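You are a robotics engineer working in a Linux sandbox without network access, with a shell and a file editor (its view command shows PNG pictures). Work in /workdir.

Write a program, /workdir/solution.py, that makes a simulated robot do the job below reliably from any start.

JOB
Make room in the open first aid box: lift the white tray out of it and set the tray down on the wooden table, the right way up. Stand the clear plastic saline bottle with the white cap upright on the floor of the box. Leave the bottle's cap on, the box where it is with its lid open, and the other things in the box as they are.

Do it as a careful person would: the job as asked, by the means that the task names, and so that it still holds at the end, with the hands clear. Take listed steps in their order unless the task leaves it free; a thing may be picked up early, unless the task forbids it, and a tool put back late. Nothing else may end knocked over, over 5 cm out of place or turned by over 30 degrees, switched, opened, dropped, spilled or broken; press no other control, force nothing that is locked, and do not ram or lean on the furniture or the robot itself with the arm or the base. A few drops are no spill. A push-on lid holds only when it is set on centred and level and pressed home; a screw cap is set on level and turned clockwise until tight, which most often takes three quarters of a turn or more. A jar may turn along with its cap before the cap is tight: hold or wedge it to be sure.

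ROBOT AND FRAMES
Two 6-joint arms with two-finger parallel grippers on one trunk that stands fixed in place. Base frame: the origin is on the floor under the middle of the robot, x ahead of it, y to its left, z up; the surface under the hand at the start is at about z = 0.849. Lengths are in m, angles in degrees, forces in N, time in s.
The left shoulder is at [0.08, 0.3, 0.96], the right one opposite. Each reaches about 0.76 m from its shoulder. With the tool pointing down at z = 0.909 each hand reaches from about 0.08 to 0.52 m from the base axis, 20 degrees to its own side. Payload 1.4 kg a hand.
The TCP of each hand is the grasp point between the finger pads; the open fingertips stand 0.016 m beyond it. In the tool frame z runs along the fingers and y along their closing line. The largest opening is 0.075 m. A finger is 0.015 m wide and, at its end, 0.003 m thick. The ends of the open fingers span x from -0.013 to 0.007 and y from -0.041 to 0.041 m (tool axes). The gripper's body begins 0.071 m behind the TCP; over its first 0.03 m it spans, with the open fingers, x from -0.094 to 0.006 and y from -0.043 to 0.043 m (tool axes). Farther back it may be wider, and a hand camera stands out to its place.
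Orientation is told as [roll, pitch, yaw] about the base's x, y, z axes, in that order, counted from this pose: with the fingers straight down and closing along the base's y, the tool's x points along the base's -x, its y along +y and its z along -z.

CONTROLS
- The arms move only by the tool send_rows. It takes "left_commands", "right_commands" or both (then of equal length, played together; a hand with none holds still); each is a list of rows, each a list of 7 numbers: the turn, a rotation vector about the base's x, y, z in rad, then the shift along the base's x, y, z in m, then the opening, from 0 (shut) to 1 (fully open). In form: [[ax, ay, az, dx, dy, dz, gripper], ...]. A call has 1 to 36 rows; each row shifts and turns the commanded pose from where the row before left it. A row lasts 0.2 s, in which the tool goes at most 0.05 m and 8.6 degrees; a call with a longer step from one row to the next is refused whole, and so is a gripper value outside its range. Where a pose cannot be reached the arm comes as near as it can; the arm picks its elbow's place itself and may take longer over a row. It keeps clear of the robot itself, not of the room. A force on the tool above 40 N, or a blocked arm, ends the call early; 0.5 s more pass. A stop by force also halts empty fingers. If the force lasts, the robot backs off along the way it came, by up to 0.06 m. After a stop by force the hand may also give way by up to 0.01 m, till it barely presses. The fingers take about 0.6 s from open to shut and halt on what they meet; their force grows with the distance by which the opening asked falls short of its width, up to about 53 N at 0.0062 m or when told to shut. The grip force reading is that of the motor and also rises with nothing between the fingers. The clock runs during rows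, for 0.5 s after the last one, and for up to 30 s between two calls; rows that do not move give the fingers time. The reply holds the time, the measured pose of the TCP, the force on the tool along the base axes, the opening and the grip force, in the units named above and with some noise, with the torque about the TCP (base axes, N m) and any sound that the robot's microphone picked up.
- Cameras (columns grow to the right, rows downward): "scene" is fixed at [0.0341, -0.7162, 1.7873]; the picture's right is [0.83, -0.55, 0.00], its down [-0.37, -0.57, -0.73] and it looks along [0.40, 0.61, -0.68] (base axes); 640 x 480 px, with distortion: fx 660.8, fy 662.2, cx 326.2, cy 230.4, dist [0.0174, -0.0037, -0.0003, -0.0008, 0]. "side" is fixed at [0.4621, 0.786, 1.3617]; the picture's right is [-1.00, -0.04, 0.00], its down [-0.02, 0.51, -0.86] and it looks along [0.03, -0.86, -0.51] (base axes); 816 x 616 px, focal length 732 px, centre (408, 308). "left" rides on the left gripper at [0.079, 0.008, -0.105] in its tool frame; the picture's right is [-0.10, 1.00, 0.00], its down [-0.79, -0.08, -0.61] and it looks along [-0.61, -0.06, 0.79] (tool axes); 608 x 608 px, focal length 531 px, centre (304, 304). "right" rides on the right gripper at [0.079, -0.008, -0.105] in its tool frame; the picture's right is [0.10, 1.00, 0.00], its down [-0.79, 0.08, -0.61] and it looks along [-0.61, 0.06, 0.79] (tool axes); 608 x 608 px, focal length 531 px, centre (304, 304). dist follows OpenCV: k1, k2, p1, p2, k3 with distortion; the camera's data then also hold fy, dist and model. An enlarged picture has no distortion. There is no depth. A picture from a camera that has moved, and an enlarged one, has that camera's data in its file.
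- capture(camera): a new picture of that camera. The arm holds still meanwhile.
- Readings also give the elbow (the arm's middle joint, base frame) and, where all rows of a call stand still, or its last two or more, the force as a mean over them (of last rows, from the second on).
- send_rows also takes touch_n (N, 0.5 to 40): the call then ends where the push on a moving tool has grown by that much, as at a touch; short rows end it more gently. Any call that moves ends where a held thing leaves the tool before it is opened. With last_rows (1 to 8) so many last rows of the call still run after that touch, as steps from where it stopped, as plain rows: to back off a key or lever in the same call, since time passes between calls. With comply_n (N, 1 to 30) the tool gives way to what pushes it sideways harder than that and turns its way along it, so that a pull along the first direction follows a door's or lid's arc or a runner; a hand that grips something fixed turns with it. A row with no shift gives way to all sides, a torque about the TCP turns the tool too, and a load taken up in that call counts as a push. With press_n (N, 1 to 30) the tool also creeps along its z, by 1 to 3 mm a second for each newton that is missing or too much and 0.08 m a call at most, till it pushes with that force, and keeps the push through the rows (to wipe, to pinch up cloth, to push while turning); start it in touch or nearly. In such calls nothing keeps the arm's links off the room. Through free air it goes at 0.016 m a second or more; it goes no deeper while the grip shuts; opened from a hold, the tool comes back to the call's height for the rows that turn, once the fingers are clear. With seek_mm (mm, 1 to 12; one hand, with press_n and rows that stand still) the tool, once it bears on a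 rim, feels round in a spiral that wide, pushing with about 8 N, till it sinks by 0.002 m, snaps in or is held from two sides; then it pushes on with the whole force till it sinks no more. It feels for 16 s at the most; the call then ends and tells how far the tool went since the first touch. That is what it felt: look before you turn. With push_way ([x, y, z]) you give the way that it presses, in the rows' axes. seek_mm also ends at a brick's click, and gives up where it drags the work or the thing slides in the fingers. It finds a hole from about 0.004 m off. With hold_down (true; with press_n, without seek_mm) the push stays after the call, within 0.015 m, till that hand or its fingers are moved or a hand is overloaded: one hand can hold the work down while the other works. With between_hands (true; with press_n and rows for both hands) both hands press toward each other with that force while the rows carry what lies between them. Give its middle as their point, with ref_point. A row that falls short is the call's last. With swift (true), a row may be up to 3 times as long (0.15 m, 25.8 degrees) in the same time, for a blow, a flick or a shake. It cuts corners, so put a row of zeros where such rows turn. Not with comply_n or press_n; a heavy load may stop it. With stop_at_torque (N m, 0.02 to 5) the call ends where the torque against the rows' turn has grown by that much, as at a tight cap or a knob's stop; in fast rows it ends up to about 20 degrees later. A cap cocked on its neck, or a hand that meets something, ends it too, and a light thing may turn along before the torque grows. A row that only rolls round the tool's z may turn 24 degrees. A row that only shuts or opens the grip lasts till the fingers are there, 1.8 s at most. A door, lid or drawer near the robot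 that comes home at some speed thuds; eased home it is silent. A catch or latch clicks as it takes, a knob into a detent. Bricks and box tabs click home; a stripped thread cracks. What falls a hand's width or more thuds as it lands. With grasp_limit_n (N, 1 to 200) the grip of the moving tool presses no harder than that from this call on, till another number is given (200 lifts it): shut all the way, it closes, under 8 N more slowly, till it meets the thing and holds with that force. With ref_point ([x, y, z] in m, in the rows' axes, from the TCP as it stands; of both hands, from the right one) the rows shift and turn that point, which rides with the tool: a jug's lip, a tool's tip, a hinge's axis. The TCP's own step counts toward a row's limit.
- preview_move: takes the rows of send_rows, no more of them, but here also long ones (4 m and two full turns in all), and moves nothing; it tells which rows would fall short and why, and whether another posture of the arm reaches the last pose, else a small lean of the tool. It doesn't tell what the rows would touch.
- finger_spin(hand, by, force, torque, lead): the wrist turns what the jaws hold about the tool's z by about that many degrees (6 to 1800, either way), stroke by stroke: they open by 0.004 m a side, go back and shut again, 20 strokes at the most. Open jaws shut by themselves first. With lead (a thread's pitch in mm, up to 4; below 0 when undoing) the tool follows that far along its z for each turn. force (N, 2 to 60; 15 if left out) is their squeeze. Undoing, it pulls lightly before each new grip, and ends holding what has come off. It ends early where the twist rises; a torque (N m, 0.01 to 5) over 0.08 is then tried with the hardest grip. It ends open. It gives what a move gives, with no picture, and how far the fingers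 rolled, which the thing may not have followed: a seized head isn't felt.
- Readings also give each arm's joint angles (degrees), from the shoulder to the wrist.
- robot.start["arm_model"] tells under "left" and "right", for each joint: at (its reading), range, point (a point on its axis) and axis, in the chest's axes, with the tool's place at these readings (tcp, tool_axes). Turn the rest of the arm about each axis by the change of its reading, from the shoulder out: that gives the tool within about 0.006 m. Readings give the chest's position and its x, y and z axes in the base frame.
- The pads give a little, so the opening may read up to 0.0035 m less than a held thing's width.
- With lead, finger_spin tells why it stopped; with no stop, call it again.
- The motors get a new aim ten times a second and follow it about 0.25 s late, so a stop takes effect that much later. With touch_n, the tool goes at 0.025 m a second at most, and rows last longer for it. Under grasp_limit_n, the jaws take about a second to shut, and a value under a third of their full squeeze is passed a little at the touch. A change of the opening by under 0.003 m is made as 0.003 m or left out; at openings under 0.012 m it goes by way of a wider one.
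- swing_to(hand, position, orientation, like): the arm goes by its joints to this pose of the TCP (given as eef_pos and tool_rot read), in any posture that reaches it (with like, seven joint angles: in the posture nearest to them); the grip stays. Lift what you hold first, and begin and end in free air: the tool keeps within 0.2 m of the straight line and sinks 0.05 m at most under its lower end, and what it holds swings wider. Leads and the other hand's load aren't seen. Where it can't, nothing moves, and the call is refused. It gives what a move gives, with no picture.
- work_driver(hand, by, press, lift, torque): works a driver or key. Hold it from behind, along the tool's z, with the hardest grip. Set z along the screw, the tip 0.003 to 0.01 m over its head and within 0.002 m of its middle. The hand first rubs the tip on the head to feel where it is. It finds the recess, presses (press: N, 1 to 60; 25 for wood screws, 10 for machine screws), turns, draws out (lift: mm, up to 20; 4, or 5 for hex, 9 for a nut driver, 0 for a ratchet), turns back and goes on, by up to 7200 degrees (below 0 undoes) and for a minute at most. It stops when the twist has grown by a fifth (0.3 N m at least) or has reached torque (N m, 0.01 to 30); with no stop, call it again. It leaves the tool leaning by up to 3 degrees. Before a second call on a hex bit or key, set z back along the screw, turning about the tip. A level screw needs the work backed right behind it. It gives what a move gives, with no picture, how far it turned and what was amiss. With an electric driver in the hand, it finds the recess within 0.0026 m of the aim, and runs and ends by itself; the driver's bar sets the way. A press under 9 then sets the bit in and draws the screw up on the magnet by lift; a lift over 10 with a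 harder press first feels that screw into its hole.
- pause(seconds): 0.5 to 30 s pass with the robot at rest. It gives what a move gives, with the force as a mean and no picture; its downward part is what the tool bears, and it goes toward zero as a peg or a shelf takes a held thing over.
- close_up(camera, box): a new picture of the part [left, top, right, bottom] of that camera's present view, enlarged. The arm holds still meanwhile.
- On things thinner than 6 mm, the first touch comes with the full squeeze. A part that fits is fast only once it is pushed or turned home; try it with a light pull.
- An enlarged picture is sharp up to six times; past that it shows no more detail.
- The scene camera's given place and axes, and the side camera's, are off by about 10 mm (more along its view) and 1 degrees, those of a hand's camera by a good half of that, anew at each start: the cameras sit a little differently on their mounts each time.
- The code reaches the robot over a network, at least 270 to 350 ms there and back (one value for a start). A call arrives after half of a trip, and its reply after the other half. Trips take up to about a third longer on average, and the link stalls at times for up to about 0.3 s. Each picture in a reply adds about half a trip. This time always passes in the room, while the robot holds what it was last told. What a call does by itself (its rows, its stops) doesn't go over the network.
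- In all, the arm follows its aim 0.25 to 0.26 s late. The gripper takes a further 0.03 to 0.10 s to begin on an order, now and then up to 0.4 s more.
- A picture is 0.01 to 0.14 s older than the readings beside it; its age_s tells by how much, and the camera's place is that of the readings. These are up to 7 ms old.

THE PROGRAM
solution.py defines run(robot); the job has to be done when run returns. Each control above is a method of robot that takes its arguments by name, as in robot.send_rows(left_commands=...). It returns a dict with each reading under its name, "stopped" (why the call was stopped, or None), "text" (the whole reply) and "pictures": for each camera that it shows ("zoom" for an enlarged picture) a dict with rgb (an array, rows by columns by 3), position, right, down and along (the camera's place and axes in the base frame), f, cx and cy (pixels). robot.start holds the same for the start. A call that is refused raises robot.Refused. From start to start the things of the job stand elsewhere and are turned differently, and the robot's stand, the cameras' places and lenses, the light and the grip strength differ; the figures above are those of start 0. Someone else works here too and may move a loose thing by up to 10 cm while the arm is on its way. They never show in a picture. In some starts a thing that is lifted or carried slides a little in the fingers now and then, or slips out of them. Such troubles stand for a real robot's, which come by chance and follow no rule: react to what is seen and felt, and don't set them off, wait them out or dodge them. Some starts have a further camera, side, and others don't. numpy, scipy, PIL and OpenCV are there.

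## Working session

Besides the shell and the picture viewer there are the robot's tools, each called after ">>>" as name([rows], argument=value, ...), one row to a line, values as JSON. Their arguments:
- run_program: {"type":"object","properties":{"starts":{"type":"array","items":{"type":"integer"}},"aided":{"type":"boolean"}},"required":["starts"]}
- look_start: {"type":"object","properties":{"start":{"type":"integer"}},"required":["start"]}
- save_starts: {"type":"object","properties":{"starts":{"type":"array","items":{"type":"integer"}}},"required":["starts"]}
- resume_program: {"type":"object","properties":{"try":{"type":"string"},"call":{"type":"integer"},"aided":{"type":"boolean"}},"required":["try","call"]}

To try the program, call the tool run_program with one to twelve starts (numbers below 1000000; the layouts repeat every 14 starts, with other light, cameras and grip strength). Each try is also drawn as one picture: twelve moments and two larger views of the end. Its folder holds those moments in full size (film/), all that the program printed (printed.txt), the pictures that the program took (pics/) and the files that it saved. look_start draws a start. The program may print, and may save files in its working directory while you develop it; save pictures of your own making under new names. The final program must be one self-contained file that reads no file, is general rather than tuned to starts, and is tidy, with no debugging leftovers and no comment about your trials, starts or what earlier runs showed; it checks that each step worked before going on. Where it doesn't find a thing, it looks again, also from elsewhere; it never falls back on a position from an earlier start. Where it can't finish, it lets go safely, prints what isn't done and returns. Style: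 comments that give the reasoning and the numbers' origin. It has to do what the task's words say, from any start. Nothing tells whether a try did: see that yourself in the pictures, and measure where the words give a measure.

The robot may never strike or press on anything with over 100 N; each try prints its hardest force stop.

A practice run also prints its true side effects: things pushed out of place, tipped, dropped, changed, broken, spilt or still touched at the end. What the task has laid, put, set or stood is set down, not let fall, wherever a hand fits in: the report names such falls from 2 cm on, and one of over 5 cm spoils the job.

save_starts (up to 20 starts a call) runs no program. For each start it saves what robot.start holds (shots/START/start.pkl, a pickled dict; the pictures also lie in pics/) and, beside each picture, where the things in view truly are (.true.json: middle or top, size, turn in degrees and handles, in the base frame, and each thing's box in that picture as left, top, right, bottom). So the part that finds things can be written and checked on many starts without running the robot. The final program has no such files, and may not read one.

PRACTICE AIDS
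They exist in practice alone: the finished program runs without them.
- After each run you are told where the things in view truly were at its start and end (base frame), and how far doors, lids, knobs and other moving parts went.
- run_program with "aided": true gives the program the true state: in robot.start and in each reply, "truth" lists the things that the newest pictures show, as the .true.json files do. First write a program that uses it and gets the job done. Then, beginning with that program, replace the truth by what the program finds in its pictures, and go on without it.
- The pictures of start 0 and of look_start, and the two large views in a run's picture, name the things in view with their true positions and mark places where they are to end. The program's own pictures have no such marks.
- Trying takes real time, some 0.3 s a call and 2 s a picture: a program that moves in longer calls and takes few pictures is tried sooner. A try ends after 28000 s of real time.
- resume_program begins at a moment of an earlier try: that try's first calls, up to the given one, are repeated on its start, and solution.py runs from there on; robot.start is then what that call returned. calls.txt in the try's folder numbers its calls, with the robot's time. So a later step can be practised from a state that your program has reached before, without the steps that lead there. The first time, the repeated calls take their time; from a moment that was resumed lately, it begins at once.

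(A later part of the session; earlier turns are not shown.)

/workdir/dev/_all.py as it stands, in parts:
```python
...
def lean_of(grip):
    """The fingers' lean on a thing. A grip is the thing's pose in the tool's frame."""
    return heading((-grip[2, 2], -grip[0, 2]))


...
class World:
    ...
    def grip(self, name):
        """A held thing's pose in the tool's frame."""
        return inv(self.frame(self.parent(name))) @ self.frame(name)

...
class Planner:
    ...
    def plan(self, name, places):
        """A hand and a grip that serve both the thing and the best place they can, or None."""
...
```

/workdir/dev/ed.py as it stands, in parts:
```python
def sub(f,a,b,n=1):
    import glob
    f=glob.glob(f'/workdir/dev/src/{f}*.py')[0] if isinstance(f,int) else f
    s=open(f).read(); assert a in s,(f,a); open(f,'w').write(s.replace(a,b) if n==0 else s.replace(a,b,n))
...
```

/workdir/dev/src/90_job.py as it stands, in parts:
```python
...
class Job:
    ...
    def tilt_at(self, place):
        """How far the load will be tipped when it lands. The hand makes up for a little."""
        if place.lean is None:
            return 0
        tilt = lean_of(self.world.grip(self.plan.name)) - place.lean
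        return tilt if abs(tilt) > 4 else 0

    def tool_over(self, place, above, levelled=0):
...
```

```bash
cd /workdir/dev; cat src/00_doc.py src/10_geometry.py src/20_shapes.py src/30_picture.py; cat devlog.py
```

```text
"""Lift the tray out of the first aid box, then stand the saline bottle in the box."""
from collections import namedtuple
from contextlib import suppress
from copy import copy
from functools import cache, cached_property
from itertools import product

import cv2
import numpy as np
from numpy.linalg import inv, norm
from scipy import ndimage
from scipy.spatial.distance import cdist
from scipy.spatial.transform import Rotation

# ----------------------------------------------------------------------------
# Poses are 4 x 4 matrices, lengths are in m, angles in degrees unless they are
# rotation vectors.
# ----------------------------------------------------------------------------

MM = 0.001
UP = np.array([0.0, 0.0, 1.0])
TOOL_DOWN = np.diag([-1.0, 1.0, -1.0])  # the tool's axes at roll = pitch = yaw = 0


def rotation(vector):
    return cv2.Rodrigues(np.asarray(vector, float))[0]


def rotation_vector(matrix):
    return Rotation.from_matrix(matrix).as_rotvec()


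def turn(axis, degrees):
    return rotation(np.eye(3)["xyz".index(axis)] * np.radians(degrees))


def pose(axes=np.eye(3), at=(0, 0, 0)):
    result = np.eye(4)
    result[:3, :3], result[:3, 3] = axes, at
    return result


def carry(frame, points):
    """Points given in a frame, told in that frame's parent."""
    return np.asarray(points) @ frame[:3, :3].T + frame[:3, 3]


def shifted(frame, by):
    return pose(frame[:3, :3], frame[:3, 3] + by)


def twist(six):
    """The pose made of a rotation vector and a shift."""
    return pose(rotation(six[:3]), six[3:])


def untwist(frame):
    return np.r_[rotation_vector(frame[:3, :3]), frame[:3, 3]]


def step_between(a, b):
    """The turn and shift from pose a to pose b in base axes, as a row takes them."""
    return np.r_[rotation_vector(b[:3, :3] @ a[:3, :3].T), b[:3, 3] - a[:3, 3]]


def stepped(frame, step):
    return pose(rotation(step[:3]) @ frame[:3, :3], frame[:3, 3] + step[3:])


def spread(degrees, metres):
    """Covariance of a twist from the standard deviations of its turn and shift."""
    return np.diag(np.r_[np.radians(degrees) * np.ones(3), metres * np.ones(3)] ** 2)


def spread_about(pivot, covariance):
    """The covariance of a twist about a pivot, as that of a twist about the pivot's parent."""
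    axes = pivot[:3, :3]
    lever = np.block([[axes, 0 * axes], [np.cross(pivot[:3, 3], axes.T).T, axes]])
    return lever @ covariance @ lever.T


def heading(vector):
    return np.degrees(np.arctan2(vector[1], vector[0]))


def tilt_of(frame):
    return np.degrees(np.arccos(np.clip(frame[2, 2], -1, 1)))


def tool_axes(yaw, lean):
    """Fingers closing level, leaning from straight down toward the heading yaw."""
    return turn("z", yaw) @ turn("y", -lean) @ TOOL_DOWN


def hinge(axis, point, degrees):
    """A turn about an axis through a point."""
    axes = rotation(np.multiply(axis, np.radians(degrees)))
    return pose(axes, point - axes @ point)


def lean_of(grip):
    """The fingers' lean on a thing. A grip is the thing's pose in the tool's frame."""
    return heading((-grip[2, 2], -grip[0, 2]))


def pivoted(grip, degrees):
    """A pinch gives way most easily by turning between the pads, which adds to the lean."""
    return hinge((0, 1, 0), 5 * MM * UP, degrees) @ grip


# ----------------------------------------------------------------------------
# The things' shapes. Their dimensions (here in mm) are measured from pictures.
#
# Each frame has its origin in the middle of the thing's underside and z up. The
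# box's x points to the hinge; the tray's y points to its rounded end.
#
# An edge point is a row [point, tangent, signed]. A signed edge is brighter on
# the left of its tangent: faces that look up catch more light than walls do,
# and that tells apart the many parallel edges of white things.
# ----------------------------------------------------------------------------

BOX_EXTRA = 53.4    # each outline's half length is this much over its half width
BOX_BOW = 0.032     # the ends bow: the corners stand back by this part of the length
BOX_FLOOR, BOX_LEDGE, BOX_RIM = 3 * MM, 92 * MM, 123 * MM
TRAY_SEAT = 65      # from the box's middle to the seated tray's
TRAY_HEIGHT = 31 * MM
WALL_Y, DIVIDER_Y = -62.4 * MM, -26.2 * MM  # the tray's straight wall and its cross divider
BOTTLE_Z = np.array([3, 60, 72, 82, 92, 102, 110, 117, 121]) * MM
BOTTLE_R = np.array([24.3, 24.4, 23.9, 23.2, 21.7, 19.6, 16.2, 13.0, 12.0]) * MM
BOTTLE_RADIUS, BOTTLE_HEIGHT = 24.5 * MM, 141.5 * MM
CAP_RADIUS, CAP_FOOT = 14.3 * MM, 124.6 * MM
# A finger's outline as its hand's camera sees it, in tool axes, y from the pad.
FINGER = np.array([(6.4, 21.5, -47.8), (6.0, 7.0, -12.5), (5.9, 2.1, 15.1), (4.3, 0, 15.9),
                   (-7.9, 0, 15.3), (-33.4, 0.5, -17.4), (-60, 3.8, -38.8)])
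FULL_GAP = 0.075


def curve(corners, bright=0, spacing=6):
    """Edge points along a polyline in mm; bright is 1 for its left, -1 for its right."""
    corners = np.array(corners, float)
    run = np.r_[0, np.cumsum(norm(np.diff(corners, axis=0), axis=1))]
    count = int(run[-1] / spacing) + 1
    at = (np.arange(count) + 0.5) * run[-1] / count
    points, ahead = (np.stack([np.interp(s, run, c) for c in corners.T], 1)
                     for s in (at, at + 0.01))
    return np.c_[points * MM, (ahead - points) * 100 * (bright or 1), np.full(count, abs(bright))]


def box_ring(half_width, radius, z, bright=0, y=0):
    """One of the level outlines of the box or the tray, anticlockwise."""
    corners = []
    for k, signs in enumerate([(1, 1), (-1, 1), (-1, -1), (1, -1)]):
        angles = (k + np.linspace(0, 1, 12)) * np.pi / 2
        middle = np.array([half_width - radius, half_width + BOX_EXTRA - radius]) * signs
        corners += list(middle + radius * np.c_[np.cos(angles), np.sin(angles)])
    across, along = np.array(corners + corners[:1]).T
    along = along * (1 - BOX_BOW * (across / half_width) ** 2)
    return curve(np.c_[across, along + y, np.full(len(along), z)], bright)


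def tray_ring(half_width, radius, back, z, bright=0):
    """The tray fits the box's end, and is cut off by a straight wall."""
    ring = box_ring(half_width, radius, z, bright, -0.5 - TRAY_SEAT)
    return np.vstack([ring[ring[:, 1] > -back * MM],
                      curve([(-half_width, -back, z), (half_width, -back, z)], bright, 4.5)])


def circle(radius, z, spacing):
    angles = np.linspace(0, 2 * np.pi, 73)
    return curve(np.c_[radius * np.cos(angles), radius * np.sin(angles), np.full(73, z)],
                 spacing=spacing)


def ring_width(points):
    """Half width of the box's outline that passes through each point."""
    x, y = np.abs(points[..., 0]), np.abs(points[..., 1])
    core = 42 * MM  # half width less corner radius, about the same at every height
    y = y / (1 - BOX_BOW * np.minimum(x / 0.075, 1) ** 2) - BOX_EXTRA * MM
    return core + block_distance(np.stack([x, y], -1), [-core] * 2, [core] * 2)


def block_distance(points, low, high):
    """Signed distance from a block given by two opposite corners."""
    out = np.maximum(np.subtract(low, points), np.subtract(points, high))
    return norm(np.maximum(out, 0), axis=-1) + np.minimum(out.max(-1), 0)


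def facing(ring, eye):
    """How far the eye stands outside a ring's wall, per height above the ring."""
    sight = eye - ring[:, :3]
    return (sight[:, 0] * ring[:, 4] - sight[:, 1] * ring[:, 3]) / (np.abs(sight[:, 2]) + 1e-6)


def crossings(edges, eye, z):
    """Where the lines of sight to edge points pass a height."""
    points = edges[:, :3]
    return points + (eye - points) * (z - points[:, 2:]) / (eye[2] - points[:, 2:])


class Box:
    RIM_INSIDE = box_ring(76.1, 34, 120.8, -1)
    RIM_OUTSIDE, FLANGE = box_ring(83.1, 38, 122.7), box_ring(83.3, 38, 119.8)
    LEDGE = np.vstack([box_ring(68, 29, 91.6, -1), box_ring(73.4, 32.3, 92.3, 1)])
    FOOT = box_ring(65.3, 27.5, 1)
    MIDDLE, SIZE = (0, 0, 0.07), 0.16  # a ball that holds it
    POINTS = 400  # edge points in a full view, about

    @classmethod
    def edges(cls, eye):
        # The outline against the background is the rim's far side, the flange where
        # it is seen edge-on, and the near part of the foot that the flange leaves free.
        outline = np.vstack([cls.RIM_OUTSIDE[facing(cls.RIM_OUTSIDE, eye) < -0.4],
                             cls.FLANGE[np.abs(facing(cls.FLANGE, eye) + 0.05) < 0.15]])
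        hinges = (outline[:, 0] > 0) & (np.abs(np.abs(outline[:, 1]) - 0.067) < 0.03)
        ledge = ring_width(crossings(cls.LEDGE, eye, BOX_RIM)) < 0.073
        foot = (facing(cls.FOOT, eye) > 0.15) & (ring_width(crossings(cls.FOOT, eye, 0.11)) > 0.088)
        return np.vstack([cls.RIM_INSIDE, outline[~hinges], cls.LEDGE[ledge], cls.FOOT[foot]])

    @staticmethod
    def distance(points):
        """From the walls: the part below the ledge, and the part above with the flange."""
        section = np.stack([ring_width(points), points[..., 2]], -1)
        return np.minimum(block_distance(section, (0.063, 0), (0.070, BOX_LEDGE)),
                          block_distance(section, (0.075, BOX_LEDGE), (0.086, BOX_RIM)))

    @staticmethod
    def fittings_distance(points):
        """From the contents, which end below the ledge, and from the lid with its latch."""
        contents = np.maximum(ring_width(points) - 0.066, points[..., 2] - 0.08)
        lid = (points - (0.094, 0, BOX_RIM)) @ turn("y", 25)  # it stands open by 115 degrees
        return np.min([contents, block_distance(lid, (-0.006, -0.14, 0), (0.04, 0.14, 0.185)),
                       block_distance(lid, (-0.035, -0.04, 0.16), (0, 0.04, 0.185))], axis=0)


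class Tray:
    # The walls' tops are bright strips 2 mm wide: an edge for either side.
    OUTER, INNER = (tray_ring(72.3 + s, 32.2 + s, 62.4 + s, 30.7, s) for s in (1, -1))
    DIVIDERS = np.vstack([curve(line, s, 4.5) for s in (1, -1) for line in (
        [(-70, DIVIDER_Y / MM - s, 28.3), (70, DIVIDER_Y / MM - s, 28.3)],
        [(s, -23, 26.4), (s, 59, 26.4)])])
    FOOT = tray_ring(70.6, 31.5, 60.8, 0.7)
    CORNERS = np.vstack([curve([(70.6 * s, -60.8, 1), (73.3 * s, -63.4, 30)], spacing=4)
                         for s in (1, -1)])
    MIDDLE, SIZE, POINTS = (0, 0, 0.015), 0.1, 330

    @classmethod
    def edges(cls, eye):
        corners = cls.CORNERS[(eye[0] / cls.CORNERS[:, 0] > 1) | (eye[1] < WALL_Y)]
        if eye[2] < TRAY_HEIGHT + 3 * MM:  # from this low, the near walls hide the rest
            near = np.vstack([cls.OUTER, cls.FOOT]) * (1, 1, 1, 1, 1, 1, 0)
            return np.vstack([near[facing(near, eye) > 0], corners])
        dividers = cls.DIVIDERS[cls.plan_distance(crossings(cls.DIVIDERS, eye, TRAY_HEIGHT)) < 0]
        return np.vstack([cls.OUTER, cls.INNER, dividers, corners,
                          cls.FOOT[facing(cls.FOOT, eye) > 0.25]])

    @staticmethod
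    def plan_distance(points):
        return np.maximum(ring_width(points + (0, TRAY_SEAT * MM, 0)) - 0.0745,
                          WALL_Y - MM - points[..., 1])

    @classmethod
    def distance(cls, points):
        section = np.stack([cls.plan_distance(points), points[..., 2]], -1)
        return block_distance(section, (-1, 0), (0, TRAY_HEIGHT))


class Bottle:
    CAP_TOP = circle(14.1, 141, 2.5)
    # The cap's lower edge, the label's upper edge and the foot.
    HOOPS = np.vstack([circle(14.3, 124.6, 2.5), circle(24.4, 58.4, 5), circle(24, 2.9, 4)])
    MIDDLE, SIZE, POINTS = (0, 0, 0.07), 0.08, 200

    @classmethod
    def edges(cls, eye):
        z = np.r_[np.arange(6, 119, 2.5), np.arange(126, 141, 1.5)] * MM
        body = z < CAP_FOOT
        radius = np.where(body, np.interp(z, BOTTLE_Z, BOTTLE_R), CAP_RADIUS)
        slope = body * (np.interp(z + MM, BOTTLE_Z, BOTTLE_R) - radius) / MM
        # The outline runs where the line of sight grazes the surface of revolution.
        grazing = (radius + slope * (eye[2] - z)) / np.hypot(*eye[:2])
        parts = [cls.CAP_TOP[(facing(cls.CAP_TOP, eye) > 0) | (eye[2] > BOTTLE_HEIGHT)],
                 cls.HOOPS[facing(cls.HOOPS, eye) > 0]]
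        for side in (1, -1):
            angle = np.arctan2(eye[1], eye[0]) + side * np.arccos(np.clip(grazing, -1, 1))
            outward = np.c_[np.cos(angle), np.sin(angle)]
            outline = np.c_[outward * radius[:, None], z, outward * slope[:, None],
                            np.ones(len(z)), np.zeros(len(z))]
            parts.append(outline[np.abs(grazing) < 0.95])
        return np.vstack(parts)

    @staticmethod
    def distance(points):
        z = points[..., 2]
        radius = np.maximum(np.interp(z, BOTTLE_Z, BOTTLE_R), CAP_RADIUS)
        section = np.stack([norm(points[..., :2], axis=-1) - radius, z], -1)
        return block_distance(section, (-1, 0), (0, BOTTLE_HEIGHT))


SHAPES = {"box": Box, "tray": Tray, "bottle": Bottle}


def finger_edges(gap):
    """Both fingers' outlines; they are darker than whatever lies behind them."""
    return np.vstack([curve((FINGER + (0, gap / MM / 2, 0)) * (1, side, 1), -side, 2)
                      for side in (1, -1)])


def balls_along(corners, radius, spacing):
    """Balls [centre, radius] in m, strung along a polyline in mm."""
    centres = np.vstack([curve(corners, spacing=spacing)[:, :3], np.array(corners) * MM])
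    return np.c_[centres, np.full(len(centres), radius * MM)]


def carry_balls(frame, balls):
    return np.c_[carry(frame, balls[:, :3]), balls[:, 3]]


# What a carried thing takes up, for planning the way.
LOAD_BALLS = {
    "tray": balls_along([(-60, -50, 15), (60, -50, 15), (60, 45, 15), (-60, 45, 15),
                         (-60, -50, 15), (60, 45, 15)], 17, 14),
    "bottle": np.vstack([balls_along([(0, 0, 24), (0, 0, 100)], 25, 15),
                         balls_along(circle(24, 0, 14)[:, :3] / MM, 0, 20)])}


# ----------------------------------------------------------------------------
# Pictures, and fitting a thing's edges to them.
# ----------------------------------------------------------------------------

class Picture:
    """A picture with its lens."""

    DIRECTIONS = 16  # edge directions told apart in the coarse search

    def __init__(self, camera, data):
        self.camera, self.rgb = camera, np.asarray(data["rgb"])
        self.focal = np.array([data["f"], data.get("fy", data["f"])])
        self.centre = np.array([data["cx"], data["cy"]]) - 0.5  # pixel centres
        self.distortion = data.get("dist")
        self.size = np.array(self.rgb.shape[1::-1])
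        # Logarithms make contrast independent of exposure and colour cast; the
        # offset keeps the grain of dark areas from passing for edges.
        smooth = cv2.GaussianBlur(self.rgb.astype(np.float32), (0, 0), 0.7) + 15
        red, green, blue = np.log(smooth).transpose(2, 0, 1)
        yellow = cv2.GaussianBlur((red + green) / 2 - blue, (0, 0), 0.7)
        planes = np.dstack([np.log(smooth.mean(2)), 0.7 * yellow])
        self.slopes = np.dstack([cv2.Sobel(planes, -1, 1, 0, scale=1 / 8),
                                 cv2.Sobel(planes, -1, 0, 1, scale=1 / 8)])

    def halved(self):
        """The same view with half the pixels each way."""
        (f, fy), (cx, cy) = self.focal / 2, (self.centre + 0.5) / 2
        rgb = cv2.resize(self.rgb, None, fx=0.5, fy=0.5, interpolation=cv2.INTER_AREA)
        return Picture(self.camera, dict(rgb=rgb, f=f, fy=fy, cx=cx, cy=cy, dist=self.distortion))

    def project(self, points):
        """Pixels of points given in the camera's frame."""
        depth = np.maximum(points[..., 2], 0.005)
        x, y = points[..., 0] / depth, points[..., 1] / depth
        if self.distortion is not None:
            k1, k2, p1, p2, k3 = self.distortion
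            r2 = np.minimum(x * x + y * y, 1.0)  # the polynomial holds in view only
            radial = 1 + r2 * (k1 + r2 * (k2 + r2 * k3)) + 2 * (p1 * y + p2 * x)
            x, y = x * radial + p2 * r2, y * radial + p1 * r2
        return np.stack([x, y], -1) * self.focal + self.centre

    def contains(self, pixels):
        return np.all((pixels > 2) & (pixels < self.size - 3), axis=-1)

    def outline(self, frame, edges):
        """Pixels of edge points, and the normals that point to their left."""
        pixels = self.project(carry(frame, edges[:, :3]))
        along = self.project(carry(frame, edges[:, :3] + 1e-4 * edges[:, 3:6])) - pixels
        along /= norm(along, axis=1, keepdims=True) + 1e-12
        return pixels, along[:, ::-1] * [1, -1]

    @staticmethod
    def edge_strength(slopes, nx, ny, signed):
        """0 to 1: how clearly the slopes show an edge with this normal."""
        across = slopes[..., :2] * nx + slopes[..., 2:] * ny
        along = slopes[..., :2] * ny - slopes[..., 2:] * nx
        # Slope along the edge counts against it, which silences grain and clutter.
        brighter = across[..., 0] - 1.5 * np.abs(along[..., 0])
        different = (np.hypot(across[..., 0], across[..., 1])
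                     - 1.5 * np.hypot(along[..., 0], along[..., 1]))
        slope = np.maximum(np.where(signed, brighter, different), 0)
        return slope / (slope + 0.03)  # white on white has about 3 % a pixel

    def profiles(self, pixels, normals, edges, offsets):
        """Edge strength at the offsets along each point's normal."""
        places = pixels[:, None] + offsets[:, None] * normals[:, None]
        slopes = cv2.remap(self.slopes, places.astype(np.float32), None, cv2.INTER_LINEAR)
        return self.edge_strength(slopes, normals[:, None, :1], normals[:, None, 1:],
                                  edges[:, 6:] > 0)

    @cached_property
    def coarse_maps(self):
        """Edge strength by kind and direction, widened to forgive about 3 pixels."""
        maps = np.zeros((2, self.DIRECTIONS, *self.rgb.shape[:2]), np.uint8)
        for signed, k in product((0, 1), range(self.DIRECTIONS)):
            angle = 2 * np.pi * k / self.DIRECTIONS
            strength = self.edge_strength(self.slopes, float(np.cos(angle)),
                                          float(np.sin(angle)), signed)
            wide = cv2.dilate(cv2.GaussianBlur(strength, (0, 0), 1), np.ones((5, 5)))
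            maps[signed, k, 1:-1, 1:-1] = 255 * cv2.GaussianBlur(wide, (0, 0), 2)[1:-1, 1:-1]
        return maps

    def coarse_scores(self, frame, edges, moves):
        """Rough match of the edges at a pose, for each set of small point shifts."""
        normals = self.outline(frame, edges)[1]
        direction = np.rint(heading(normals.T) * self.DIRECTIONS / 360).astype(int)
        pixels = self.project(carry(frame, edges[:, :3]) + moves)
        pixels = np.clip(np.rint(pixels), 0, self.size - 1).astype(int)
        return self.coarse_maps[edges[:, 6].astype(int), direction,
                                pixels[..., 1], pixels[..., 0]].mean(1) / 255

    def pull(self, frame, edges, reach):
        """Normal equations of the twist that draws the edges onto those within reach."""
        pixels, normals = self.outline(frame, edges)
        offsets = np.linspace(-1, 1, 8 * int(reach) + 9) * (2.5 * reach + 1.5)
        weights = (self.profiles(pixels, normals, edges, offsets) ** 2
                   * np.exp(-0.5 * (offsets / reach) ** 2))
        total = weights.sum(1)
        wanted = weights @ offsets / (total + 1e-9)
        slide = np.stack([((self.project(carry(frame @ twist(d), edges[:, :3])) - pixels)
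                           * normals).sum(1) for d in np.eye(6) * 1e-5]) / 1e-5
        # Neighbouring points err together, so each counts as good to 2 pixels and 1.5 mm only.
        noise = np.hypot(2, 1.5 * MM * self.focal[0] / carry(frame, edges[:, :3])[:, 2])
        weighted = slide * total / (total + 0.3) / noise ** 2
        return weighted @ slide.T, weighted @ wanted

    def match(self, frame, edges):
        """How much more edge the picture has on these edges than a few pixels beside them."""
        pixels, normals = self.outline(frame, edges)
        offsets = np.add.outer([0, -11, -8, -5, 5, 8, 11], [-0.8, 0, 0.8])
        strength = self.profiles(pixels, normals, edges, offsets.ravel())
        strength = strength.reshape(-1, *offsets.shape).max(2).mean(0)
        return strength[0] - strength[1:].mean()

    def colours(self, points):
        """Mean colour round each point of the camera's frame."""
        pixels = np.clip(np.rint(self.project(points)), 0, self.size - 1).astype(int)
        smooth = cv2.GaussianBlur(self.rgb.astype(np.float32), (0, 0), 1.2)
        return smooth[pixels[:, 1], pixels[:, 0]] + 1




# ---- development logging (not part of the final program)
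import pickle, time, traceback, sys, zlib
np.set_printoptions(precision=1, suppress=True, linewidth=200)
_LOG = open('log.txt', 'w'); _N = [0]; _JOB = []; _TRUTH = {}
def _log(*a):
    print(*a, file=_LOG, flush=True)
def _f6(s): return np.r_[np.degrees(s[:3]), s[3:] * 1e3]
class _Robot:
    def __init__(s, robot):
        s.r = robot; s.start = robot.start; s.Refused = robot.Refused
        if NOSIDE: s.start = dict(s.start, pictures={k: v for k, v in s.start['pictures'].items() if k != 'side'})
        s.save('start', {}, s.start)
    def save(s, name, kw, r):
        pickle.dump((name, kw, r), open(f'c{_N[0]:03d}.pkl', 'wb')); _N[0] += 1
    def __getattr__(s, name):
        def f(**kw):
            r = getattr(s.r, name)(**kw); s.save(name, kw, r)
            who = '<'.join(fr.name for fr in traceback.extract_stack()[::-1][1:6] if fr.name not in ('play', '_trace', 'trace', '<listcomp>', '_picture', 'picture'))
            o = f'[{_N[0]-1}] {name} {who} '
            if name == 'send_rows':
                h = 'left' if 'left_commands' in kw else 'right'
                o += f"{h} n={len(kw[h+'_commands'])} t={r['time']} F={r[h+'_wrist_force']} gap={r[h+'_finger_gap']} gf={r[h+'_gripper_force']} " + (f"STOP {r['stopped']}" if r['stopped'] else '')
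                o += ' '.join(l for l in r['text'].split('\n') if 'out of' in l or 'hear' in l or 'short' in l)
            else: o += str(kw.get('camera', ''))
            _log(o); return r
        return f
def _wrap(cls, name):
    def deco(f):
        old = getattr(cls, name)
        def g(*a, **k): return f(old, *a, **k)
        g.__code__ = g.__code__.replace(co_name='play'); setattr(cls, name, g)
    return deco
@_wrap(Body, 'trace')
def _trace(old, s, hand, postures, pace, *aa, **k):
    r = old(s, hand, postures, pace, *aa, **k); a = s.world.arms[hand]
    _log('     miss', _f6(step_between(a.tool(postures[-1]), s.world.frame(hand))), 'q', s.world.joints(hand).round(), 'trim', _f6(s.trim[hand]), 'at', s.world.frame(hand)[:3, 3] * 1e3)
    return r
@_wrap(Body, 'picture')
def _picture(old, s, *a, **k):
    p = old(s, *a, **k); p.n = _N[0] - 1; return p
_FIT = [None]; _Q = []; _S = []
@_wrap(World, 'fit')
def _fit(old, s, *a, **k):
    _FIT[0] = old(s, *a, **k); _Q.append(_FIT[0][0] if _FIT[0] else 0); return _FIT[0]
def _snap(s): return dict(slots=dict(s.slots), links=dict(s.links), state=s.state.copy(), covariance=s.covariance.copy(), reading={k: v for k, v in s.reading.items() if k != 'pictures'})
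@_wrap(World, 'weigh')
def _sight(old, s, picture, name, *a, **k):
    _FIT[0] = None; t = time.process_time(); b = _snap(s); cam = picture.camera + ' camera'; A = inv(s.frame(cam)) @ s.frame(name); W = s.frame(name)
    r = old(s, picture, name, *a, **k); B = inv(s.frame(cam)) @ s.frame(name); T = s.frame(name)
    if not r: return r
    _S.append((getattr(picture, 'n', None), picture.camera, name, r > 0, b, _snap(s), _FIT[0] and _FIT[0][0]))
    _log(f'   sight#{len(_S)-1} {picture.camera} {name}@{s.links[name][0]} {r:+.2f} q={_FIT[0][0] if _FIT[0] else -1:.2f} rel', _f6(untwist(inv(A) @ B)), 'now', T[:3, 3] * 1e3, f'yaw {heading(T[:,0]):.1f} tilt {tilt_of(T):.1f}' + (f' tcp {inv(s.grip(name))[:3,3]*1e3} lean {lean_of(s.grip(name)):.0f}' if s.parent(name) in HANDS else ''))
    return r
@_wrap(World, 'adopt')
def _adopt(old, s, name, guesses, pictures, *a, **k):
    t = time.process_time(); del _Q[:]; _log('   adopt...'); r = old(s, name, guesses, pictures, *a, **k); _log(f'   adopt {[p.camera for p in pictures]} {name} {r}', [round(float(q), 2) for q in sorted(_Q)[::-1][:6]], f'{time.process_time()-t:.1f}s', r and (s.parent(name), s.frame(name)[:3, 3] * 1e3, round(tilt_of(s.frame(name))))); return r
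@_wrap(Planner, 'plan')
def _plan(old, s, name, places, *a, **k):
    t = time.process_time(); r = old(s, name, places, *a, **k)
    _log(f'PLAN {name} places={len(places)}', r and (r.hand, round(lean_of(r.grip)), inv(r.grip)[:3, 3] * 1e3, r.place.parent, r.place.frame[:3, 3] * 1e3, round(heading(r.place.frame[:, 0])), round(r.place.hover, 3)), f'{time.process_time()-t:.1f}s', 'errors', s.world.joint_errors('left'), s.world.joint_errors('right'))
    pickle.dump((s.space.table.bare, s.space.floor.bare, _snap(s.world), r and (r.hand, r.grip, tuple(r.place))), open(f'plan{_N[0]:03d}_{name}.pkl', 'wb'))
    return r
@_wrap(Space, 'route')
def _route(old, s, hand, goal):
    t = time.process_time(); r = old(s, hand, goal); _log('   route', (r[1] - r[0])[1:3], (r[2] - r[3])[1:3], f'{time.process_time()-t:.1f}s'); return r
@_wrap(Job, 'pick')
def _pick(old, s):
    old(s)
    # practice only: let the load go once, to exercise the recovery
    if s.plan.name in INJECT:
        INJECT.remove(s.plan.name); h = s.plan.hand; rng = np.random.default_rng(int(s.world.reading['time'] * 10)); b = s.body
        a = rng.uniform(0, 6.28); v = np.r_[np.cos(a), np.sin(a), 0.3] * rng.uniform(0.002, 0.008)
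        if s.plan.name == 'bottle':
            a = rng.uniform(-1.9, 1.9); H = hinge((-np.sin(a), np.cos(a), 0), b.command[h][:3, 3], 4)
            b.play(h, [shifted(np.linalg.matrix_power(H, k) @ b.command[h], -UP * 0.01 * k) for k in range(1, 5)]); v = 0 * v
        b.gap[h] = s.world.arms[h].read_gap(s.world.reading) + 0.014
        with suppress(Trouble): b.play(h, [shifted(b.command[h], v * k) for k in range(1, 5)])
        with suppress(Trouble): b.fingers(h, 0)
        print('injected drop of', s.plan.name)
_print = print
def print(*a, **k):
    _print(*a, **k)
    if 'file' not in k: _print('PRINT', *a, file=_LOG, flush=True)
_run = run
def run(robot):
    t = time.time()
    try: _run(_Robot(robot))
    except Exception: print(traceback.format_exc()[-900:])
    pickle.dump(_S, open('sights.pkl', 'wb'))
    print(f'calls {_N[0]} real {time.time()-t:.0f}s cpu {time.process_time():.0f}s')
```

```bash
cd /workdir/dev; cat src/40_arm.py; cat ed.py lib.py sv.py pm.py t10.py; ls /workdir/runs | tail -30
```

```text
# ----------------------------------------------------------------------------
# An arm's kinematics and bulk.
# ----------------------------------------------------------------------------

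@cache
def hand_balls(gap_mm):
    """Balls that cover the hand, in the tool's frame."""
    parts = [balls_along([(-44, 0, -85), (-44, 0, -200)], 31, 25),  # wrist
             balls_along([(-90, 0, -166), (-110, 0, -166)], 42, 25),  # its motor
             balls_along([(-15, 0, -118), (85, 0, -118)], 12, 15),  # camera rod
             balls_along([(95, -8, -117), (95, 8, -117)], 19, 20),  # camera
             balls_along([(-8, -45, -72), (-8, 45, -72), (-80, 45, -72), (-80, -45, -72),
                          (-8, -45, -72)], 17, 20)]  # slide
    for side in (1, -1):
        ribs = np.array([(3, 19, -55), (3, 4, -12), (3, 1, 13), (-7, 1, 13), (-32, 3, -18),
                         (-88, 8, -50), (-88, 19, -55), (3, 19, -55)])
        parts.append(balls_along((ribs + (0, gap_mm / 2, 0)) * (1, side, 1), 4, 12))
    return np.vstack(parts)


class Arm:
    JOINTS = [0, 1, 3, 4, 5, 6]  # the third of the seven readings is no joint
    # From arm_model: where the last two axes cross (tool frame), that point's
    # distance from the wrist's pitch axis, the upper arm, and the cranked forearm.
    WRIST, WRIST_DROP, UPPER, FORE = (-0.044, 0, -0.1663), 0.074, 0.264, (0.245, 0.06)

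    def __init__(self, hand, start):
        model = start["arm_model"][hand]
        chest = np.array(start["chest position"])
        self.hand, self.side = hand, 1 if hand == "left" else -1
        self.home, self.limits, self.points, self.axes = (
            np.array(model[key], float)[self.JOINTS] for key in ("at", "range", "point", "axis"))
        self.points += chest
        self.limits += 4, -4  # the command leads the joint, and must stay within range too
        self.limits[2, 0] = 28  # the elbow is straight at 14, and weak near there
        self.limits[4] = 25, 155  # farther out the wrist's axes line up
        self.home_tool = pose(Rotation.from_matrix(np.transpose(model["tool_axes"])).as_matrix(),
                              chest + model["tcp"])
        self.base = np.r_[self.points[0, :2], self.points[1, 2]]

    def read_joints(self, reading):
        return np.array(reading[f"{self.hand}_joint angles"])[self.JOINTS]

    def read_gap(self, reading):
        return reading[f"{self.hand}_finger_gap"]

    def read_squeeze(self, reading):
        return reading[f"{self.hand}_gripper_force"]

    def links(self, joints):
        """How each link has moved from its home pose."""
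        moves = [np.eye(4)]
        for axis, point, angle in zip(self.axes, self.points, joints - self.home):
            moves.append(moves[-1] @ hinge(axis, point, angle))
        return moves[1:]

    def tool(self, joints):
        return self.links(joints)[-1] @ self.home_tool

    def levers(self, joints):
        """The torque on each joint from a newton of weight at the TCP."""
        links = self.links(joints)
        tcp = (links[-1] @ self.home_tool)[:3, 3]
        return np.array([link[:3, :3] @ axis @ np.cross(UP, tcp - carry(link, point))
                         for link, axis, point in zip(links, self.axes, self.points)])

    def joints(self, tool, spare=0.0):
        """The elbow-up posture for a tool pose, spare degrees within the limits, or None."""
        wrist = carry(tool, self.WRIST) - self.base
        swing = heading(wrist)
        axes = turn("z", -swing) @ tool[:3, :3]
        lean = heading((-axes[2, 2], axes[0, 2]))
        sideways = np.degrees(np.arcsin(np.clip(axes[1, 2], -1, 1)))
        roll = heading(((turn("y", -lean) @ turn("x", sideways)).T @ axes @ TOOL_DOWN)[:, 0])
        shoulder = norm(self.points[1, :2] - self.points[0, :2])
        out = np.hypot(*wrist[:2]) - shoulder - self.WRIST_DROP * np.sin(np.radians(lean))
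        up = wrist[2] + self.WRIST_DROP * np.cos(np.radians(lean))
        fore = np.hypot(*self.FORE)
        cosine = (out ** 2 + up ** 2 - self.UPPER ** 2 - fore ** 2) / (2 * self.UPPER * fore)
        if abs(cosine) > 1:
            return None
        bend = np.arccos(cosine)
        lift = heading((up, out)) - heading((self.UPPER + fore * cosine, fore * np.sin(bend)))
        elbow = np.degrees(bend) + heading(self.FORE)
        joints = np.array([-self.side * swing, lift, elbow, 180 - lean - lift - elbow,
                           90 + self.side * sideways, self.side * roll])
        return joints if self.slack(joints) >= spare else None

    def slack(self, joints):
        """Degrees to the nearest joint limit."""
        return min(np.min(joints - self.limits[:, 0]), np.min(self.limits[:, 1] - joints))

    def balls(self, joints, gap):
        """Balls that cover the hand, the forearm and the upper arm's outer half."""
        links = self.links(joints)
        bones = [carry(links[k], self.points[k]) for k in (1, 2, 3)]
        centres = np.vstack([np.linspace(a, b, 7) for a, b in zip(bones, bones[1:])])[3:]
        return np.vstack([carry_balls(links[-1] @ self.home_tool, hand_balls(round(gap / MM))),
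                          np.c_[centres, np.full(len(centres), 0.048)]])


def sub(f,a,b,n=1):
    import glob
    f=glob.glob(f'/workdir/dev/src/{f}*.py')[0] if isinstance(f,int) else f
    s=open(f).read(); assert a in s,(f,a); open(f,'w').write(s.replace(a,b) if n==0 else s.replace(a,b,n))
def between(n,a,b,new):
    import glob
    f=glob.glob(f'/workdir/dev/src/{n}*.py')[0] if isinstance(n,int) else n; s=open(f).read(); i=s.index(a); j=s.index(b,i) if b else len(s); open(f,'w').write(s[:i]+new+s[j:])
import glob,pickle,time,sys
_src=''.join(open(f).read() for f in sorted(glob.glob('/workdir/dev/src/*.py')))
import os
if open('/workdir/dev/_all.py').read()!=_src: open(f'/tmp/_all{os.getpid()}','w').write(_src); os.system(f'cp /tmp/_all{os.getpid()} /workdir/dev/_all.{os.getpid()}; mv /workdir/dev/_all.{os.getpid()} /workdir/dev/_all.py')
from _all import *
import _all
from util import calls,mont,tget,shot,tool_of,cam_of
from m1 import boxT
def show(pic,T,E,k=1,gamma=.7,im=None,col=(255,0,0)):
    if im is None: im=cv2.resize((255*(pic.rgb/255.)**gamma).astype(np.uint8),None,fx=k,fy=k,interpolation=cv2.INTER_CUBIC)
    for u in pic.project(carry(T,E[:,:3])):
        if np.abs(u).max()<3000: cv2.circle(im,tuple(int(x) for x in np.round(((u+.5)*k-.5)*16)),14,col,-1,cv2.LINE_AA,4)
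    return im
# sv.py run ids... : draw sights (before = blue, after = red)
from lib import *
def load(d):
    d=glob.glob(f'/workdir/runs/{d}')[0]; return d,pickle.load(open(d+'/sights.pkl','rb')),pickle.load(open(d+'/c000.pkl','rb'))[2]
def world_at(st,snap):
    w=World(st); w.slots=dict(snap['slots']); w.links=dict(snap['links']); w.state=snap['state'].copy(); w.covariance=snap['covariance'].copy(); w.reading=snap['reading']; return w
def pic_of(d,n):
    name,kw,r=pickle.load(open(f'{d}/c{n:03d}.pkl','rb')); return Picture(kw['camera'],list(r['pictures'].values())[0])
if __name__=='__main__':
    d,S,st=load(sys.argv[1]); ims=[]
    for i in sys.argv[2:]:
        if i[0]=='c': ims.append(pic_of(d,int(i[1:])).rgb); continue
        n,cam,name,r,b,a,q=S[int(i)]; pic=pic_of(d,n); im=None
        for snap,col in ((b,(0,80,255)),(a,(255,0,0))):
            w=world_at(st,snap); F=inv(w.frame(cam+' camera'))@w.frame(name); E=SHAPES[name].edges(inv(F)[:3,3]); E=E[w.in_sight(pic,carry(w.frame(name),E[:,:3]),name)]
            im=show(pic,F,E,im=im,col=col,gamma=.9)
        cv2.putText(im,f'{i} {cam} {name} {r} {q or 0:.2f}',(5,20),0,.6,(0,255,0),2); ims.append(im)
    mont(ims,min(3,len(ims)) if len(ims)!=4 else 2,'a')
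# pm.py run... : draw the plan maps
from sv import *
def job_at(d,f):
    st=pickle.load(open(d+'/c000.pkl','rb'))[2]
    class R: start=st
    j=Job(R); tb,fb,snap,plan=pickle.load(open(f,'rb')); w=j.world
    w.slots=dict(snap['slots']); w.links=dict(snap['links']); w.state=snap['state'].copy(); w.covariance=snap['covariance'].copy(); w.reading=snap['reading']
    j.space.table.mark(tb); j.space.floor.mark(fb); return j,plan
def draw(j,plan,name='tray'):
    s=j.space.table; P=carry(j.world.frame('table'),s.points); im=np.zeros((*s.bare.shape,3),np.uint8); im[s.bare]=(200,160,90)
    for n in j.world.things():
        for z in (0.02,0.11): im[(SHAPES[n].distance(carry(inv(j.world.frame(n)),P+UP*z))<0).reshape(s.bare.shape)]=(255,255,255) if n!='tray' else (150,150,255)
    if plan: im[(SHAPES[name].distance(carry(inv(j.world.frame(plan[2][0])@plan[2][1]),P+UP*0.02))<0).reshape(s.bare.shape)]=(0,255,0)
    return cv2.resize(im[::-1,::-1],None,fx=3,fy=3,interpolation=cv2.INTER_NEAREST)
if __name__=='__main__':
    ims=[]
    for r in sys.argv[1:]:
        d=glob.glob(f'/workdir/runs/{r}')[0]; f=sorted(glob.glob(d+'/plan*tray.pkl'))[0]; j,plan=job_at(d,f); im=draw(j,plan); cv2.putText(im,r,(5,20),0,.6,(0,255,0),2); ims.append(im)
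    mont(ims,2,'a')
from pm import *
np.set_printoptions(precision=0,suppress=True,linewidth=220)
d=glob.glob(f'/workdir/runs/{sys.argv[1]}')[0]; j,_=job_at(d,sorted(glob.glob(d+'/plan*bottle.pkl'))[int(sys.argv[2])]); P=j.planner; t=time.time()
p=P.plan('bottle',P.table_places('bottle',j.handy_spot(),.02)); print(p and (p.hand,lean_of(p.grip),inv(p.grip)[:3,3]*1e3,p.place.frame[:3,3]*1e3,tilt_of(p.place.frame)),time.time()-t)
007_start1
007_start5
008_start1
008_start2
008_start3
008_start5
008_start6
008_start7
009_start10
009_start11
009_start12
009_start13
009_start2
009_start3
009_start4
009_start5
009_start8
009_start9
010_start12
010_start13
010_start2
010_start4
010_start7
010_start8
011_start14
011_start15
011_start19
011_start20
011_start23
011_start25
```

```bash
cd /workdir/dev; python3 - <<'E'
from ed import *
sub(90,'''        tilt = lean_of(self.world.grip(self.plan.name)) - place.lean
        return tilt if place.parent == "table" and abs(tilt) > 4 else 0
''','''        if place.lean is None:
            return 0
        tilt = lean_of(self.world.grip(self.plan.name)) - place.lean
        return tilt if abs(tilt) > 4 else 0
''')
E
cd ../runs/011_start23; grep -n -E "PRINT|PLAN|adopt \[|STOP" log.txt | cut -c1-230
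```

```text
19:   adopt ['scene'] box True [0.56, 0.56, 0.56, 0.56, 0.56, 0.56] 2.4s ('table', array([536.8, 257.1, 843.2]), 0)
29:   adopt ['scene'] tray True [0.52, 0.52, 0.52, 0.5, 0.48, 0.46] 3.9s ('box', array([541.1, 321.7, 939.2]), 1)
39:   adopt ['scene'] bottle True [0.42, 0.41, 0.41, 0.41, 0.41, 0.41] 1.9s ('table', array([366.3,  -9.1, 844.5]), 0)
64:PLAN tray places=1741 ('left', 48, array([-12. , -62.4,  23.5]), 'table', array([570.,  15.,   0.]), 0, 0.06) 0.2s errors [ 0.1  0.3  0.2  2.3  0.2 -1.2] [0. 0. 0. 0. 0. 0.]
97:PRINT injected drop of tray
101:PRINT Trouble: the tray has left the fingers.
140:   adopt ['left', 'scene', 'side'] tray True [0.59, 0.48, 0.47, 0.47, 0.47, 0.44] 12.5s ('box', array([540.2, 306.8, 942.9]), 0)
163:PLAN tray places=1762 ('left', 48, array([  0. , -62.4,  23.5]), 'table', array([570., -10.,   0.]), -10, 0.06) 0.4s errors [-0.4  0.2  0.5  3.  -1.3 -1. ] [0. 0. 0. 0. 0. 0.]
197:PRINT Trouble: no place for the tray is within reach.
206:PRINT Trouble: no place for the tray is within reach.
213:PRINT Trouble: no place for the tray is within reach.
220:PRINT Trouble: no place for the tray is within reach.
227:PRINT Trouble: no place for the tray is within reach.
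234:PRINT Trouble: no place for the tray is within reach.
241:PRINT Trouble: no place for the tray is within reach.
260:PRINT Not done: the tray has not been seen standing on the table.
261:PRINT Not done: the bottle has not been seen standing in the box.
262:PRINT calls 113 real 372s cpu 99s
```

```bash
cd /workdir/runs/011_start23; sed -n '140,206p;241,260p' log.txt | cut -c1-220; cat printed.txt | tail -5; ls | grep -v pkl
```

```text
   adopt ['left', 'scene', 'side'] tray True [0.59, 0.48, 0.47, 0.47, 0.47, 0.44] 12.5s ('box', array([540.2, 306.8, 942.9]), 0)
   route [0. 0.] [0. 0.] 0.0s
[57] send_rows travel left n=6 t=164.7 F=[-3.5, 3.6, -3.9] gap=0.0745 gf=0.1 
     miss [-0.2  0.  -0.2  2.3 -1.1 -1.5] q [ 21.  17.  74.  70. 123. -63.] trim [ 0.4  0.1  0.2 -1.   2.   0.3] at [ 464.8  277.9 1083.6]
[58] capture view_with<view left
   sight#48 left box@table +0.11 q=0.52 rel [-0.1  0.  -0.1  0.8 -0.3  0.3] now [540.7 246.1 850.1] yaw 0.0 tilt 0.0
   sight#49 left tray@box +0.17 q=0.41 rel [ 0.3 -0.2  0.1 -0.7 -0.3  1.1] now [540.1 306.  943.5] yaw 0.4 tilt 0.1
[59] close_up picture_of<look scene
[60] close_up picture_of<look side
   sight#50 side bottle@table +0.34 q=0.55 rel [-0.1  0.   0.2  0.1 -0.4  0.3] now [365.9 -20.8 850.7] yaw 0.3 tilt 0.1
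   route [0. 0.] [0. 0.] 0.0s
[61] send_rows travel left n=8 t=170.3 F=[0.3, 0.6, -1.1] gap=0.0745 gf=0.1 
     miss [ 0.8 -0.3  0.4 -0.6  0.8  1.8] q [ -1.  22.  65.  80. 115. -85.] trim [-0.1  0.3 -0.1 -0.6  1.5 -1. ] at [ 457.9  418.9 1075.9]
[62] capture view_with<view left
   route [0. 0.] [0. 0.] 0.0s
[63] send_rows travel left n=15 t=174.8 F=[3.4, -2.9, 1.3] gap=0.0745 gf=0.0 
     miss [-0.3  0.2 -0.  -0.9  1.2 -2.6] q [  45.   16.   74.   72.  110. -100.] trim [ 0.1  0.2 -0.1  0.1  0.7  0.8] at [ 419.3   77.5 1071.7]
[64] capture view_with<view left
   route [0. 0.] [0. 0.] 0.0s
[65] send_rows travel left n=33 t=182.9 F=[0.6, -1.1, 2.9] gap=0.0745 gf=0.1 
     miss [ 0.4 -0.3 -0.4 -1.9 -0.   2.4] q [  0. -50. 120.  55.  90.  -0.] trim [-0.2  0.4  0.1  1.4  0.7 -0.9] at [ 257.3  300.  1098.6]
[66] capture glance_at_table<survey_table scene
[67] capture glance_at_table<survey_table side
PLAN tray places=1762 ('left', 48, array([  0. , -62.4,  23.5]), 'table', array([570., -10.,   0.]), -10, 0.06) 0.4s errors [-0.4  0.2  0.5  3.  -1.3 -1. ] [0. 0. 0. 0. 0. 0.]
[68] send_rows fingers<pick<_pick left n=4 t=188.1 F=[0.2, 1.8, -0.1] gap=0.0274 gf=0.1 
   route [0. 0.] [0. 0.] 0.0s
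[69] send_rows travel left n=14 t=191.8 F=[-3.5, 0.9, -1.9] gap=0.0274 gf=0.1 
     miss [-0.2  0.2  0.1  1.  -0.2 -1. ] q [ 8. 14. 88. 30. 96.  6.] trim [-0.   0.2  0.1  0.7  0.9 -0.1] at [ 541.6  243.5 1026.1]
[70] capture picture_of<look left
   sight#51 left tray@box -0.01 q=0.19 rel [-0. -0.  0.  0.  0.  0.] now [540.1 306.1 943.6] yaw 0.4 tilt 0.1
[71] close_up picture_of<look scene
   sight#52 scene tray@box +0.18 q=0.42 rel [-0.1  0.1  0.   0.1  0.4  0.2] now [540.  306.2 943.5] yaw 0.5 tilt 0.2
[72] close_up picture_of<look side
   sight#53 side tray@box +0.21 q=0.44 rel [ 0.2  0.   0.   0.2 -0.3  0.1] now [540.1 306.3 943.4] yaw 0.5 tilt 0.2
[73] send_rows straight left n=6 t=197.2 F=[3.6, 0.2, 1.8] gap=0.0274 gf=0.2 
     miss [-0.2  0.2 -0.   0.1 -0.7 -1.7] q [ 8. 15. 95. 23. 96.  6.] trim [0.1 0.1 0.1 0.7 1.4 1.1] at [540.9 243.1 995.1]
[74] capture picture_of<look left
   sight#54 left tray@box -0.00 q=0.20 rel [-0.  0. -0.  0.  0. -0.] now [540.1 306.3 943.4] yaw 0.5 tilt 0.2
[75] close_up picture_of<look scene
   sight#55 scene tray@box +0.17 q=0.42 rel [-0.   0.   0.   0.1  0.3  0.2] now [540.1 306.3 943.4] yaw 0.5 tilt 0.3
[76] close_up picture_of<look side
   sight#56 side tray@box +0.16 q=0.42 rel [ 0.1  0.   0.   0.2 -0.3  0.1] now [540.2 306.3 943.3] yaw 0.5 tilt 0.3
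[77] send_rows straight left n=6 t=202.5 F=[0.3, 0.0, 1.4] gap=0.0274 gf=0.1 
     miss [ 0.1  0.3  0.1 -0.6  0.3  0.7] q [  8.  16. 100.  17.  97.   6.] trim [ 0.1 -0.1  0.   1.1  1.2  0.6] at [540.2 244.2 967.5]
[78] capture picture_of<look left
   sight#57 left tray@box +0.02 q=0.25 rel [-0.2 -0.2 -0.2  0.8 -2.2  0.9] now [540.4 306.1 943.4] yaw 0.5 tilt 0.3
[79] send_rows straight left n=3 t=204.9 F=[0.2, 0.3, 0.1] gap=0.0274 gf=0.3 
     miss [ 0.2  0.1 -0.  -0.8  0.9 -1.5] q [  8.  15. 101.  17.  97.   6.] trim [-0.  -0.2  0.   1.6  0.6  1.7] at [540.2 244.6 965.3]
[80] send_rows fingers<pick<_pick left n=4 t=207.6 F=[-2.3, 0.2, 1.0] gap=0.0025 gf=22.8 
[81] send_rows straight left n=15 t=211.4 F=[0.4, 0.5, -2.5] gap=0.0021 gf=19.6 
     miss [ 0.2  0.1 -0.2  0.8 -0.3 -1.5] q [ 9. 15. 89. 29. 98.  5.] trim [-0.1 -0.3  0.1  1.   0.8  2.7] at [ 541.9  239.8 1023.1]
[82] capture picture_of<see_load left
[83] close_up picture_of<see_load scene
[84] close_up picture_of<see_load side
   sight#58 left tray@left +0.05 q=0.38 rel [-2.6  0.2  0.  -0.4 -0.4 -2.3] now [541.  299.4 999.6] yaw 0.4 tilt 2.4 tcp [  0.3 -60.5  20.9] lean 48
   sight#59 scene tray@left +0.26 q=0.50 rel [-1.4 -0.2  0.   1.5  1.5 -0.8] now [541.8 300.1 999.1] yaw 0.4 tilt 3.8 tcp [ -0.2 -60.9  20.4] lean 48
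   sight#60 side tray@left +0.20 q=0.46 rel [ 0.2  0.1 -0.  -0.2 -0.9 -0.9] now [541.7 299.5 998.1] yaw 0.3 tilt 3.6 tcp [ -0.3 -60.7  20.7] lean 48
PRINT Trouble: no place for the tray is within reach.
[85] send_rows rise left n=5 t=219.8 F=[-3.0, 1.4, -2.8] gap=0.0021 gf=20.2 
     miss [-0.4 -0.9  0.2  0.6  0.4  6.7] q [ 9. 15. 81. 36. 98.  6.] trim [ 0.1  0.4 -0.   0.6  0.5 -2. ] at [ 542.5  240.5 1059.1]
[86] capture picture_of<see_load left
[87] close_up picture_of<see_load scene
[88] close_up picture_of<see_load side
   sight#61 left tray@left +0.05 q=0.36 rel [ 0.   0.   0.  -0.2  0.   0.2] now [ 542.3  299.7 1034.5] yaw 0.6 tilt 3.9 tcp [ -0.1 -60.7  20.6] lean 48
   sight#62 scene tray@left +0.25 q=0.49 rel [-0.1 -0.1 -0.   0.   0.2  1. ] now [ 542.1  299.6 1035.5] yaw 0.6 tilt 4.0 tcp [ -0.  -60.7  20.5] lean 48
   sight#63 side tray@left +0.28 q=0.56 rel [ 0.1  0.1 -0.  -0.1 -0.5 -0.3] now [ 541.9  299.4 1035.2] yaw 0.6 tilt 4.0 tcp [ -0.  -60.7  20.5] lean 48
PRINT Trouble: no place for the tray is within reach.
PRINT Trouble: no place for the tray is within reach.
[104] send_rows straight left n=9 t=263.6 F=[4.2, -0.3, 1.6] gap=0.0021 gf=20.0 
     miss [ 0.1  0.6 -0.   0.5 -0.1 -2.7] q [ 9. 15. 87. 31. 98.  6.] trim [ 0.  -0.1 -0.   0.3  0.6 -0. ] at [ 542.9  239.7 1032.4]
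[105] send_rows straight left n=9 t=266.3 F=[4.5, 0.2, 1.8] gap=0.0021 gf=19.8 
     miss [ 0.  -0.  -0.1  0.1 -0.9 -1.9] q [ 9. 15. 93. 25. 98.  6.] trim [ 0.  -0.   0.1  0.3  1.2  1.2] at [ 542.9  238.8 1005.5]
[106] send_rows straight left n=9 t=268.9 F=[-1.5, 0.3, 1.8] gap=0.0021 gf=20.5 
     miss [-0.3 -0.5  0.1  0.1  0.4  6.1] q [ 9. 15. 97. 20. 98.  6.] trim [ 0.2  0.3 -0.   0.2  0.9 -3. ] at [543.1 239.1 986.6]
[107] send_rows straight left n=9 t=271.6 F=[-1.7, 0.0, 5.5] gap=0.0022 gf=20.5 
     miss [ 0.2 -0.3 -0.1  0.3 -0.2  7. ] q [  9.  15. 101.  15.  98.   6.] trim [ 0.   0.5  0.  -0.   1.  -7.9] at [543.3 238.9 968.6]
[108] send_rows straight left n=9 t=274.2 F=[-2.0, -0.4, 7.6] gap=0.0025 gf=22.2 
     miss [ 1.1 -3.7  0.4  8.9  1.8 18.6] q [ 10.  16. 104.   8. 100.   5.] trim [ -0.7   2.9  -0.2  -6.2  -0.2 -15. ] at [552.2 240.7 962.3]
[109] send_rows straight left n=8 t=276.7 F=[-4.2, -0.4, 6.2] gap=0.0025 gf=22.5 
     miss [ 1.2 -3.5  0.3  9.2  1.8 18.3] q [ 10.  16. 104.   8. 100.   5.] trim [ -1.5   2.9  -0.4 -12.7  -1.5 -15. ] at [552.6 240.7 961.9]
[110] send_rows fingers<let_go<get_clear<give_up left n=4 t=278.5 F=[-2.8, 0.3, 6.0] gap=0.0206 gf=0.0 
[111] send_rows rise left n=10 t=281.4 F=[-0.9, -0.3, -2.3] gap=0.0206 gf=0.0 
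     miss [ 0.3  0.3 -0.1 -0.8  0.1 -8.5] q [10. 14. 88. 27. 98.  6.] trim [-0.2  0.3  0.1  0.5  1.  -1.9] at [ 551.4  236.4 1041.3]
   route [0. 0.] [0. 0.] 0.0s
[112] send_rows travel left n=14 t=285.1 F=[0.3, -2.4, 1.6] gap=0.0206 gf=0.1 
     miss [-0.3  0.1  0.2 -1.4  1.2 -0.6] q [ -1. -50. 120.  55.  89.  -0.] trim [ 0.   0.3 -0.   1.5  0.2 -1.5] at [ 257.7  301.2 1095.6]
PRINT Not done: the tray has not been seen standing on the table.
Trouble: no place for the tray is within reach.
Trouble: no place for the tray is within reach.
Not done: the tray has not been seen standing on the table.
Not done: the bottle has not been seen standing in the box.
calls 113 real 372s cpu 99s
calls.txt
film
film.png
log.txt
pics
printed.txt
solution.py
```

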